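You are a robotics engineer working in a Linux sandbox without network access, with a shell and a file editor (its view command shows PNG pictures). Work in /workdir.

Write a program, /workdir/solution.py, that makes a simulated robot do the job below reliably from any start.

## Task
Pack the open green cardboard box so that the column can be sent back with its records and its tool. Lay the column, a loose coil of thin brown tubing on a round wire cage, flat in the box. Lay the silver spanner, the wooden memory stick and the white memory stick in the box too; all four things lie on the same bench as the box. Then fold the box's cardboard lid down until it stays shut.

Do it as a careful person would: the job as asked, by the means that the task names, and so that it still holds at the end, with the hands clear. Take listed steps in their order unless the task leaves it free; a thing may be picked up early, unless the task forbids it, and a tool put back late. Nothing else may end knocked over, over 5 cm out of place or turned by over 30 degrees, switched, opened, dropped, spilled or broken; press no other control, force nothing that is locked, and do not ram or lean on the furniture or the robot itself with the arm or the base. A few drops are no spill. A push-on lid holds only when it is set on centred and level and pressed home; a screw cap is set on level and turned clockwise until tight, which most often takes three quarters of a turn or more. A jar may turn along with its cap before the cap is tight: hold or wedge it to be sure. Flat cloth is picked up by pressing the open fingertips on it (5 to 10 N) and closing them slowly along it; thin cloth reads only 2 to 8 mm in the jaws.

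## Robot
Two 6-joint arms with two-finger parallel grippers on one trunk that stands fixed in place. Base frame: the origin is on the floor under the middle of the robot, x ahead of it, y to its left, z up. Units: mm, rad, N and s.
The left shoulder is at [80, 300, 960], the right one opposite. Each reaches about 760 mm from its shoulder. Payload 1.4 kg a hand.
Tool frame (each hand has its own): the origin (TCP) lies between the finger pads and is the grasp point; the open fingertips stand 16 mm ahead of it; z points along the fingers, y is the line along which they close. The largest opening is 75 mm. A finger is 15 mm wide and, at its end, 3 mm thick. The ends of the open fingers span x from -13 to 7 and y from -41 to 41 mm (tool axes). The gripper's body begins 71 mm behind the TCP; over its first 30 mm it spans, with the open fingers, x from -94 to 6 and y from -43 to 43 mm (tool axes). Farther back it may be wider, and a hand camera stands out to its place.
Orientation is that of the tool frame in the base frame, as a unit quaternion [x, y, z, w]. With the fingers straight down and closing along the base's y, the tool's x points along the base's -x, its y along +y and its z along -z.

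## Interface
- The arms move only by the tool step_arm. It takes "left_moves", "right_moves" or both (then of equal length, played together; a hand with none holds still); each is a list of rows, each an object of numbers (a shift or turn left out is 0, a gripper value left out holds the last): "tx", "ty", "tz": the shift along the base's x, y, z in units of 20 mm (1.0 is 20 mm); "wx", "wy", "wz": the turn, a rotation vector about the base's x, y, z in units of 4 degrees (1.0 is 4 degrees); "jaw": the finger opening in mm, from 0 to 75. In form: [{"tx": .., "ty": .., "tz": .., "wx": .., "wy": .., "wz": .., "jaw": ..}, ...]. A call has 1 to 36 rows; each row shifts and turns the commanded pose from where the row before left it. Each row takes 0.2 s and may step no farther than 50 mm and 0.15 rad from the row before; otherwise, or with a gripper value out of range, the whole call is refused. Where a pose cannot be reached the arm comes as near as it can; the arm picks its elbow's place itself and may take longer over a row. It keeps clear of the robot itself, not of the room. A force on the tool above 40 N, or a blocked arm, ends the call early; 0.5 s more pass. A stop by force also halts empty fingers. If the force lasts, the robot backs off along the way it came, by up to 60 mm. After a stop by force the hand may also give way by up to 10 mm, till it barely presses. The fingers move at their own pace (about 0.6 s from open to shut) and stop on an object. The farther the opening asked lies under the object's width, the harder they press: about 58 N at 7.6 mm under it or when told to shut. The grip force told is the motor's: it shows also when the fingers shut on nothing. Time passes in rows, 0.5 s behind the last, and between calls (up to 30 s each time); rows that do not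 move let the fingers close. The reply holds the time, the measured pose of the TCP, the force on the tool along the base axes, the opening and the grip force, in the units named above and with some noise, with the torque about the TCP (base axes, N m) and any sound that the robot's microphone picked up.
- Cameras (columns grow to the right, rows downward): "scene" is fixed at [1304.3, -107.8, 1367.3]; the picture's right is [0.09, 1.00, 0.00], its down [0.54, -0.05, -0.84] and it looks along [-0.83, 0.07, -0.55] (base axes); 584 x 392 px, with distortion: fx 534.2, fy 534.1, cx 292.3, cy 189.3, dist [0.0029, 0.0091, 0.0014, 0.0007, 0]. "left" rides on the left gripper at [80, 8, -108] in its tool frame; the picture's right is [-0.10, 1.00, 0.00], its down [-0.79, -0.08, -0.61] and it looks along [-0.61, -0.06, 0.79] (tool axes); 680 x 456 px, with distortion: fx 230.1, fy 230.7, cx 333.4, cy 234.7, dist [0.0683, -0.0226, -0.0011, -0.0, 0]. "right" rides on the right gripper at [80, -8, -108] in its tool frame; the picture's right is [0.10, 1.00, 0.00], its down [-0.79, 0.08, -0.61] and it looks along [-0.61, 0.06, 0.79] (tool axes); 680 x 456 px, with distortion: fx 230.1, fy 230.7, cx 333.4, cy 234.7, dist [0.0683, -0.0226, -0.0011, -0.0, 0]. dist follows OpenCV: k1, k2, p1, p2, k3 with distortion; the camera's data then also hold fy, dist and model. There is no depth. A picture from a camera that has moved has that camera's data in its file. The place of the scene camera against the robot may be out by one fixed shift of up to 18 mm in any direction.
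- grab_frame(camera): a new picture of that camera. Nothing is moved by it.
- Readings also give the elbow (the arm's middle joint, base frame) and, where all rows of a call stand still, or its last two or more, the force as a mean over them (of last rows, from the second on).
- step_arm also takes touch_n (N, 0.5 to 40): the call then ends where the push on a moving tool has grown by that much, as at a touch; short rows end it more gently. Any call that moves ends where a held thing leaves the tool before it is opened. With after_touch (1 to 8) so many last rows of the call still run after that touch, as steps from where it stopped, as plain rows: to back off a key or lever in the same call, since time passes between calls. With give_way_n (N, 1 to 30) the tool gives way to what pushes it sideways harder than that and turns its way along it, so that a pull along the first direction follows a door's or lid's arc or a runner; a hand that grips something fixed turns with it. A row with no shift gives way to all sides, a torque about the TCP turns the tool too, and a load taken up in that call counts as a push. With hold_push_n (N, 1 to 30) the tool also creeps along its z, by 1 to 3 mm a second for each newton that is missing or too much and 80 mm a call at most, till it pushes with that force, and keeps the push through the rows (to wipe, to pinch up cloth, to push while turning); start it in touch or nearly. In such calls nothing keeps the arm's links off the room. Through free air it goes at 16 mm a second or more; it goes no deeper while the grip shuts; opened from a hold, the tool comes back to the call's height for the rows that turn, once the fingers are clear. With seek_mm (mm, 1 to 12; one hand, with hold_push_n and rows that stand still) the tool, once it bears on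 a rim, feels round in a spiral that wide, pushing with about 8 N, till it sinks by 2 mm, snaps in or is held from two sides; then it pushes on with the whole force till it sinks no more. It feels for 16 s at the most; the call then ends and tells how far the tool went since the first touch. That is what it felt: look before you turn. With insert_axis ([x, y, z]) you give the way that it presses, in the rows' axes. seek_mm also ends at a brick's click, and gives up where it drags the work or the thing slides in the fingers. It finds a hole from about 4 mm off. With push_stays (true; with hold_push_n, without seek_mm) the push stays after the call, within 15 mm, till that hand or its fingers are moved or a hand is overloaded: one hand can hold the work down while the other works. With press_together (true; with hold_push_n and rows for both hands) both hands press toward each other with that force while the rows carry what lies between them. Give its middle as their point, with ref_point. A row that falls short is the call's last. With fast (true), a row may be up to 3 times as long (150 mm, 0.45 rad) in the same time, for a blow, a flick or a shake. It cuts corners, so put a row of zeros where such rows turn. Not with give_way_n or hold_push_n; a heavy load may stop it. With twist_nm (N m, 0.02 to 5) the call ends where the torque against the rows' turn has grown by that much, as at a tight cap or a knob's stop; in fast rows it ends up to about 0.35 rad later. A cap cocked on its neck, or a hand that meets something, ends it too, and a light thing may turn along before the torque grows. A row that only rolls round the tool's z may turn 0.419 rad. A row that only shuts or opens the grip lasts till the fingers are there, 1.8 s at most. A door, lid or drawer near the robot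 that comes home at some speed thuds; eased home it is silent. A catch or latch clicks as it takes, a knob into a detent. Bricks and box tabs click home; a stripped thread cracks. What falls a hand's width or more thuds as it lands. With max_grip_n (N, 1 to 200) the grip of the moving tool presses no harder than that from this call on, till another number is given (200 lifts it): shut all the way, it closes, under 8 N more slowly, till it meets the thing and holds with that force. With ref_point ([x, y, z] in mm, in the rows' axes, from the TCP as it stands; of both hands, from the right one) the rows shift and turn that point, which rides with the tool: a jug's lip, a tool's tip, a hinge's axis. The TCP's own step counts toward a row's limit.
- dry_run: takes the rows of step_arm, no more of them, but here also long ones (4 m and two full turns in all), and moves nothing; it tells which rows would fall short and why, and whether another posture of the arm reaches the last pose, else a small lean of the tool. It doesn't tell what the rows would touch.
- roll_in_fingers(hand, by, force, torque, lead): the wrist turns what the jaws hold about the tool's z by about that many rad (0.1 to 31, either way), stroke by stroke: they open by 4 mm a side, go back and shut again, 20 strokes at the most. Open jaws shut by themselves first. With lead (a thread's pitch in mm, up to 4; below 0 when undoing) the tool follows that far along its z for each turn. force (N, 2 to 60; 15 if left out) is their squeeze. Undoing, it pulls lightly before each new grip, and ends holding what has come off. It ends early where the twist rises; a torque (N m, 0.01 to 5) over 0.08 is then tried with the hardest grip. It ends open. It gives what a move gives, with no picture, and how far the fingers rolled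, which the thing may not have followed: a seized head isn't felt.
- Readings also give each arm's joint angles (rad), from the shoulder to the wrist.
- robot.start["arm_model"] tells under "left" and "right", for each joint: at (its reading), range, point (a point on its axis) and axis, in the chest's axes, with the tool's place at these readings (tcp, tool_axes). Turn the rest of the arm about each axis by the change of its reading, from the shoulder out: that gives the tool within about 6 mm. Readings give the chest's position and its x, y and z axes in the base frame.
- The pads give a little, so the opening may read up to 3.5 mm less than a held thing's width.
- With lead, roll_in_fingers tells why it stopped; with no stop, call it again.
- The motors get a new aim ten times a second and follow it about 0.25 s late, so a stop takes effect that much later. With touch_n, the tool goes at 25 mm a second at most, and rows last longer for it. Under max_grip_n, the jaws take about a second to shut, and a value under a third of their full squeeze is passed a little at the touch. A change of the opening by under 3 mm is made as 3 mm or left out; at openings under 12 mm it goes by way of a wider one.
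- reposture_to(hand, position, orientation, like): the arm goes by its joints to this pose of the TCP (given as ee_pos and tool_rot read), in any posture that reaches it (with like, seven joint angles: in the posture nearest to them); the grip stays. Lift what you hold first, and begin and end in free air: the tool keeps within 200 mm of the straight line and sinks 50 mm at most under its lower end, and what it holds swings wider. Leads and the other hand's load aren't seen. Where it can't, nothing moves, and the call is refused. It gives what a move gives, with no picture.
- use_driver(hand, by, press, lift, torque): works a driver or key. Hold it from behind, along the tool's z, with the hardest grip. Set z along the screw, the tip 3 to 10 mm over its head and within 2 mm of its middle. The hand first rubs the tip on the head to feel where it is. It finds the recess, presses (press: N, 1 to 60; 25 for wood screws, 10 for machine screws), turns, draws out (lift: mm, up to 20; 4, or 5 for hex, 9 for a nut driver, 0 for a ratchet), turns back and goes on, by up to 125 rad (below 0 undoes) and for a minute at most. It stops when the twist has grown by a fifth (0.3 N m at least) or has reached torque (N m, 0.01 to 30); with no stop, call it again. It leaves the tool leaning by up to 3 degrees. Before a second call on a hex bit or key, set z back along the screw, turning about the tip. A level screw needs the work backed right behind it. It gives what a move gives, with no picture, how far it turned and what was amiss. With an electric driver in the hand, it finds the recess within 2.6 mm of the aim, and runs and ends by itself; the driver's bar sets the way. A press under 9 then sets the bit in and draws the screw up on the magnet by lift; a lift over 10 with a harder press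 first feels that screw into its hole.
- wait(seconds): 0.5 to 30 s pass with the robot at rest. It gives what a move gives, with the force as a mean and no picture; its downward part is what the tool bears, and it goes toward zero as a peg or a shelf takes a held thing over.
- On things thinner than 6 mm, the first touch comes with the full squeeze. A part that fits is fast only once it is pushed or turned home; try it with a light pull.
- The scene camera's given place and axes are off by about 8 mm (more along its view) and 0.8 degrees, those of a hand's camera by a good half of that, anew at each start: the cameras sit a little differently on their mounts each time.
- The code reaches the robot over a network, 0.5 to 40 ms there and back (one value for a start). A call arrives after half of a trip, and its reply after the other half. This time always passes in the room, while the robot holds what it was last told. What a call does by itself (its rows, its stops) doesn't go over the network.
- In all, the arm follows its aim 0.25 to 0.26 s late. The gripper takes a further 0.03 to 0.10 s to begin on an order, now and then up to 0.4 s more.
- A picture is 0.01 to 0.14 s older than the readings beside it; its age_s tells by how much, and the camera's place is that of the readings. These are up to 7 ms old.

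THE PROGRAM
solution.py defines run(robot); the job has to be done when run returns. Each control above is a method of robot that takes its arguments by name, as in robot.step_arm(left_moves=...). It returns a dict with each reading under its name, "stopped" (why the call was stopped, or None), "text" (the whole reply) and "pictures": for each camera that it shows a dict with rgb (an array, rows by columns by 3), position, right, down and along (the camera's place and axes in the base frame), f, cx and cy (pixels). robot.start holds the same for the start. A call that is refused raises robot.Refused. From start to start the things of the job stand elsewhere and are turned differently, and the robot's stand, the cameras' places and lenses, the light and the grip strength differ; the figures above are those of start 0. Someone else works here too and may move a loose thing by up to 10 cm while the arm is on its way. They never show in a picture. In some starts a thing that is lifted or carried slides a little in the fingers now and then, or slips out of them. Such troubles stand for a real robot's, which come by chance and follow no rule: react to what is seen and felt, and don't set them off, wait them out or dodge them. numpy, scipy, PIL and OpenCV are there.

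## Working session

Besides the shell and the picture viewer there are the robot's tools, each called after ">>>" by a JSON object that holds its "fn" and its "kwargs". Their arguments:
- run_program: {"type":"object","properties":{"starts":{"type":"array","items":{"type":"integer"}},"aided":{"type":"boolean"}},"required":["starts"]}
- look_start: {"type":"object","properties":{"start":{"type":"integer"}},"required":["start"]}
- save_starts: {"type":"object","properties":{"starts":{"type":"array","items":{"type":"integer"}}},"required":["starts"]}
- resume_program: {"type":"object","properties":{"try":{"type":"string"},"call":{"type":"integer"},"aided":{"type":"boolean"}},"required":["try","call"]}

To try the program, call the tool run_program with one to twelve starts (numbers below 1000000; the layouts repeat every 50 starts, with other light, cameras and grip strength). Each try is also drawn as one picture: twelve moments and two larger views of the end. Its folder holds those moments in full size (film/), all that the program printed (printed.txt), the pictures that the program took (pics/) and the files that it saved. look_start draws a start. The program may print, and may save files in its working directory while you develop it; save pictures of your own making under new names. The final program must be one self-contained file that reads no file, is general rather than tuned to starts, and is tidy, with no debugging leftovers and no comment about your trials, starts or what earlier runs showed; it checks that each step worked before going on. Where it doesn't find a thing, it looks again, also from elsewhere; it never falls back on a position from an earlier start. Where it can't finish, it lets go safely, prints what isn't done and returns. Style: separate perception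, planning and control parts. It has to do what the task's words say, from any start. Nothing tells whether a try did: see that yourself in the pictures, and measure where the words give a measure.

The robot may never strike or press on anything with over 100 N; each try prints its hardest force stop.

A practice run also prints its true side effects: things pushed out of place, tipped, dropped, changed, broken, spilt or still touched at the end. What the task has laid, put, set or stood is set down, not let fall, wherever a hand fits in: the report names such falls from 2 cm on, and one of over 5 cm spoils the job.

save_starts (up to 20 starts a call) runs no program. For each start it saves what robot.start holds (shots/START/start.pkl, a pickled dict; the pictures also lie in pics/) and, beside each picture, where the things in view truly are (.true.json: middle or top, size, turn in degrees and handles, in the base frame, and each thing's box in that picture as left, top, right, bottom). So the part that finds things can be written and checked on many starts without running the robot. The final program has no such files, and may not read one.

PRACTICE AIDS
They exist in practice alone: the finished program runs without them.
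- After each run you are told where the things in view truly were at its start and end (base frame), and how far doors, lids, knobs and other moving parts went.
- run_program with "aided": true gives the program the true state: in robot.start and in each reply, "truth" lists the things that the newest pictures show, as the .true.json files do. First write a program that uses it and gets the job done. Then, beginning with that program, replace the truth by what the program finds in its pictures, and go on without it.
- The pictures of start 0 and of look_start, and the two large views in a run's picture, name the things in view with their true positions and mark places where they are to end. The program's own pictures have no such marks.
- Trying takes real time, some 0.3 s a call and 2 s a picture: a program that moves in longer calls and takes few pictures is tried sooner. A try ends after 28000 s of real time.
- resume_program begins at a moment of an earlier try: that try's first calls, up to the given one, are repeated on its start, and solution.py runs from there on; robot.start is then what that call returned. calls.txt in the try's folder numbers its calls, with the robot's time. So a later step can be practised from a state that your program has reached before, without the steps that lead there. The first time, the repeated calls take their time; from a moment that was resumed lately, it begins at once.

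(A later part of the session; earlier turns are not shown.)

View /workdir/view/inbox.png

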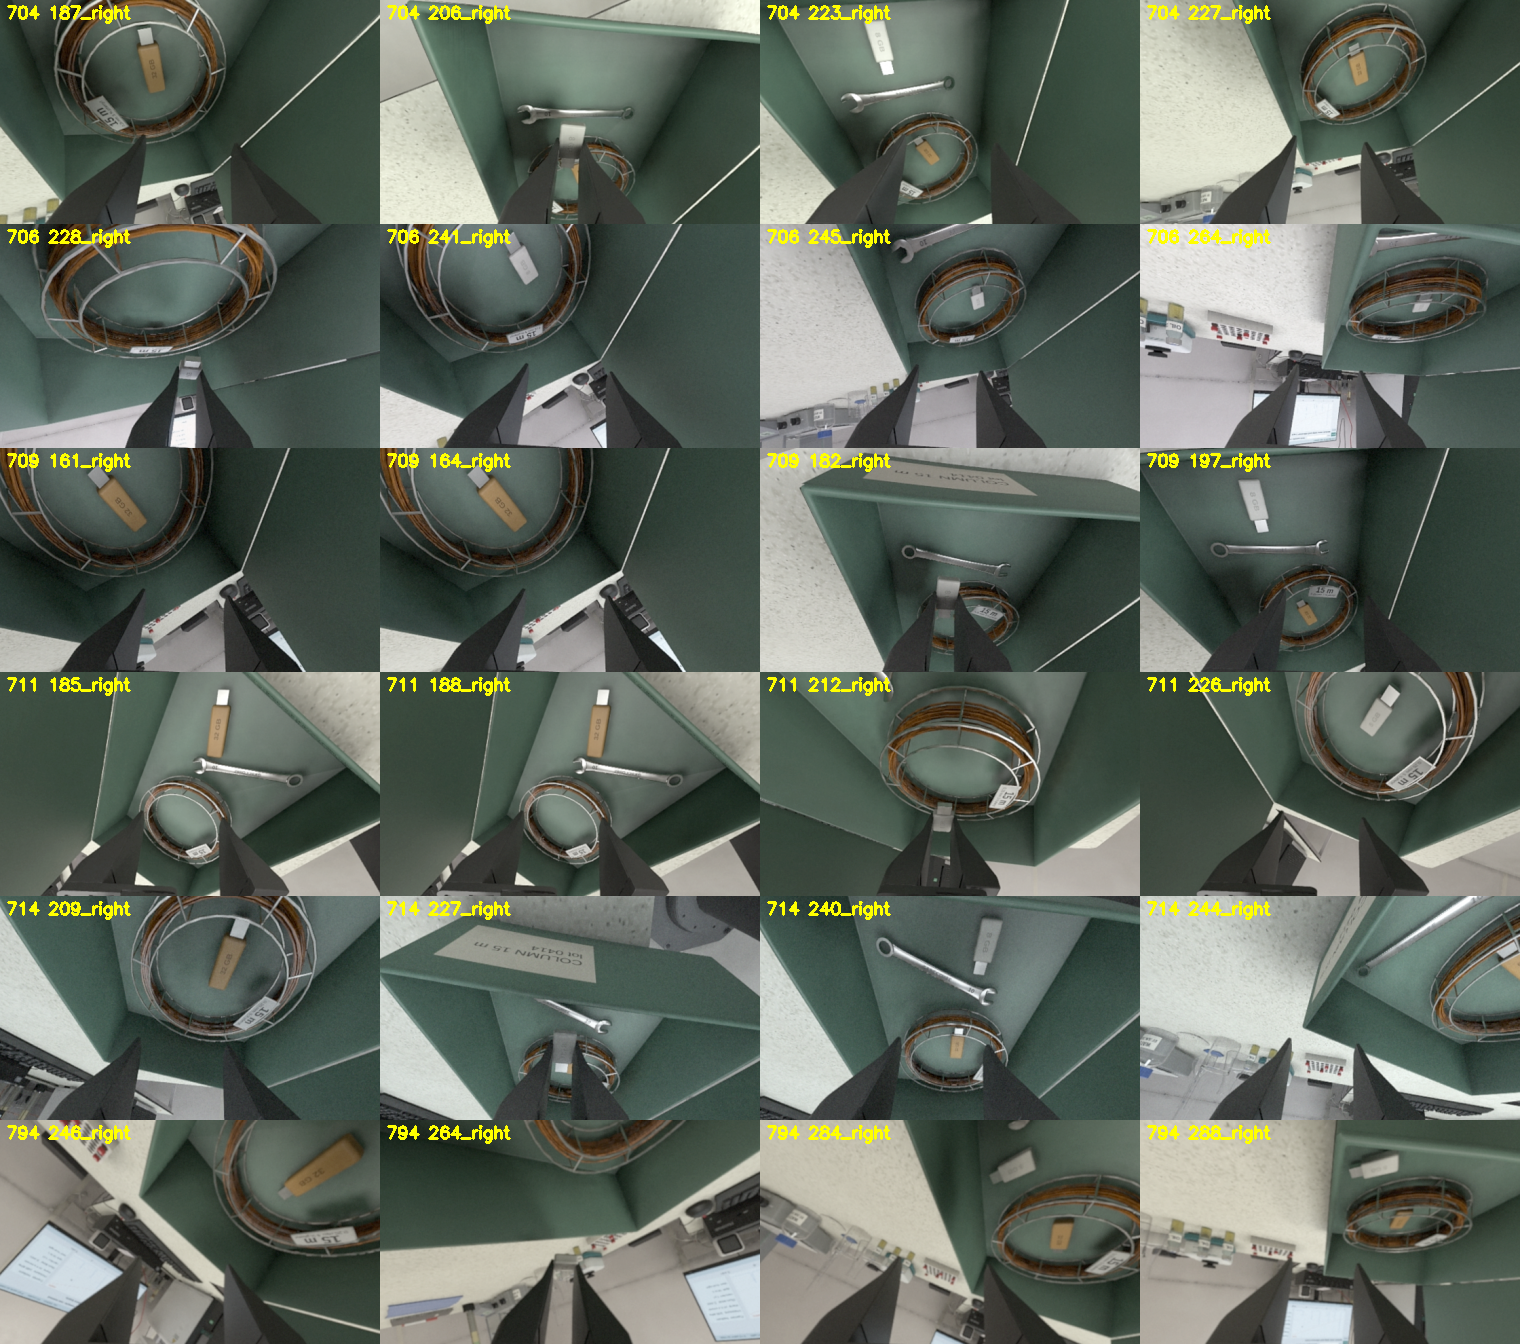

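View /workdir/view/s.png

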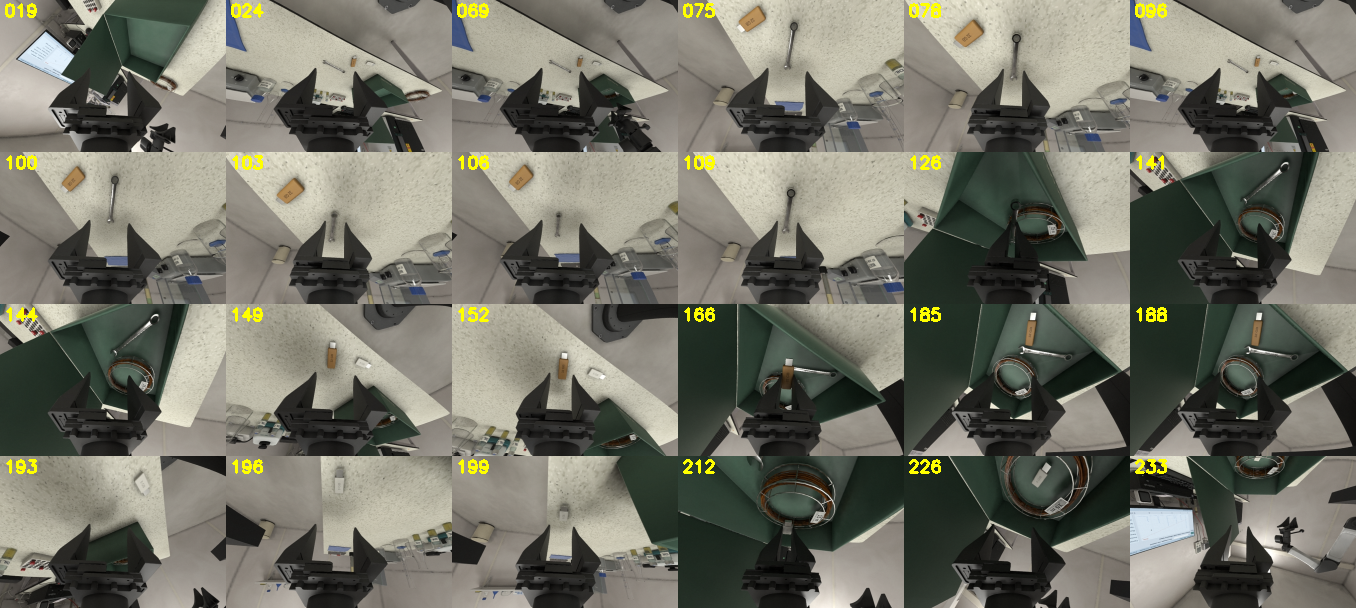

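```bash
cd /workdir; python - <<'EOF'
import glob, os, numpy as np, cv2
rows=[]
for s,lo,hi,n in ((706,185,215,245),(794,195,225,284)):
    d=f'runs/060_start{s}'; c=[]
    for f in sorted(glob.glob(d+'/pics/*_right.png')):
        k=int(os.path.basename(f)[:3]); im=cv2.imread(f).astype(float); b,g,r=np.moveaxis(im,-1,0)
        if lo<=k<=hi and ((g>1.08*r)&(g>b)).mean()>0.3: c.append(f)
    c=c[-1:]+[sorted(glob.glob(d+'/pics/*_scene.png'),key=lambda f:abs(int(os.path.basename(f)[:3])-n-2))[0]]
    t=[]
    for f in c:
        im=cv2.resize(cv2.imread(f),(584,392),interpolation=cv2.INTER_AREA); im=np.clip(255*(im/255.)**0.75,0,255).astype(np.uint8)
        cv2.putText(im,f'{s} {os.path.basename(f)[:-4]}',(6,18),0,0.55,(0,255,255),2); t.append(im)
    t+=[0*t[0]]*(2-len(t)); rows.append(np.hstack(t))
cv2.imwrite('view/inbox.png',np.vstack(rows))
EOF
python dev/lint.py; cmp solution.py final_060.py && echo final; grep -nE "open\(['\"]|pickle|truth|trace" solution.py; grep -n "^import\|^from" solution.py
```

```text
used once: []
2353 lines; longest 120
final
668:        return float(np.sqrt(np.trace(slopes.T @ self.cov @ slopes)))
6:from contextlib import suppress
7:from copy import copy
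8:from dataclasses import astuple, dataclass, replace
9:from functools import partial
11:import cv2
12:import numpy as np
13:from scipy import ndimage
14:from scipy.optimize import least_squares
15:from scipy.spatial.distance import cdist
16:from scipy.spatial.transform import Rotation
```

View /workdir/view/inbox.png

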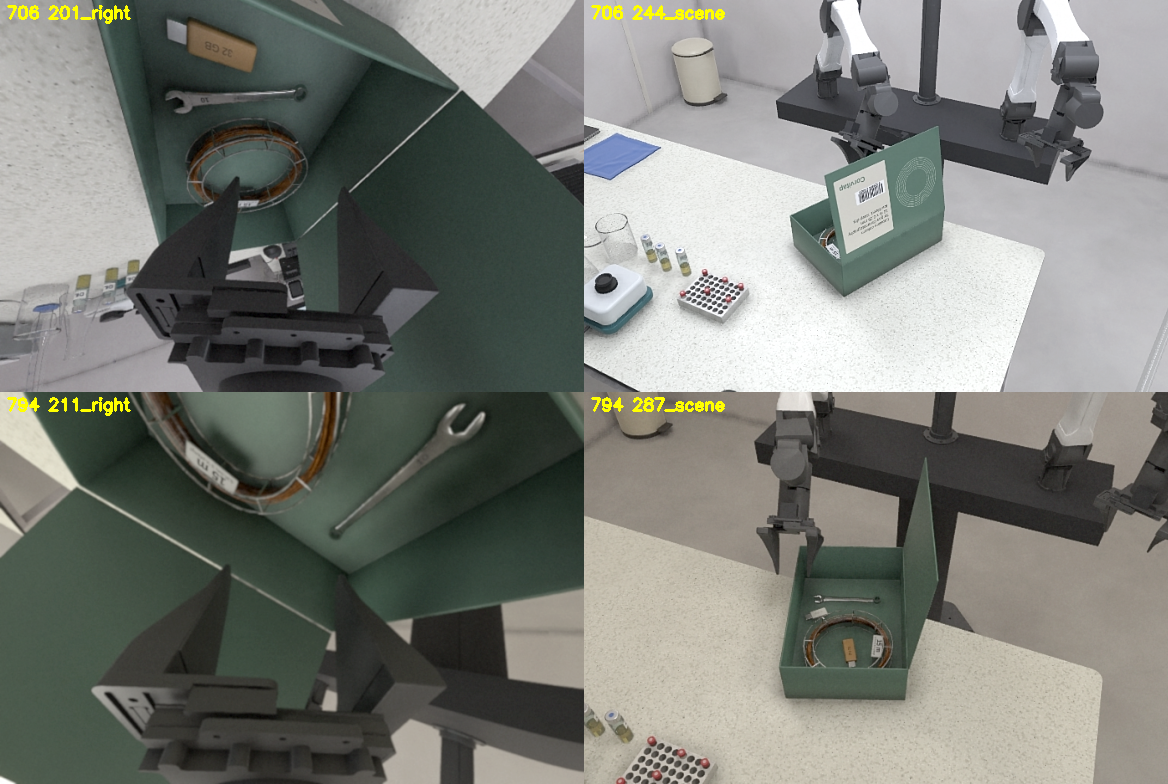

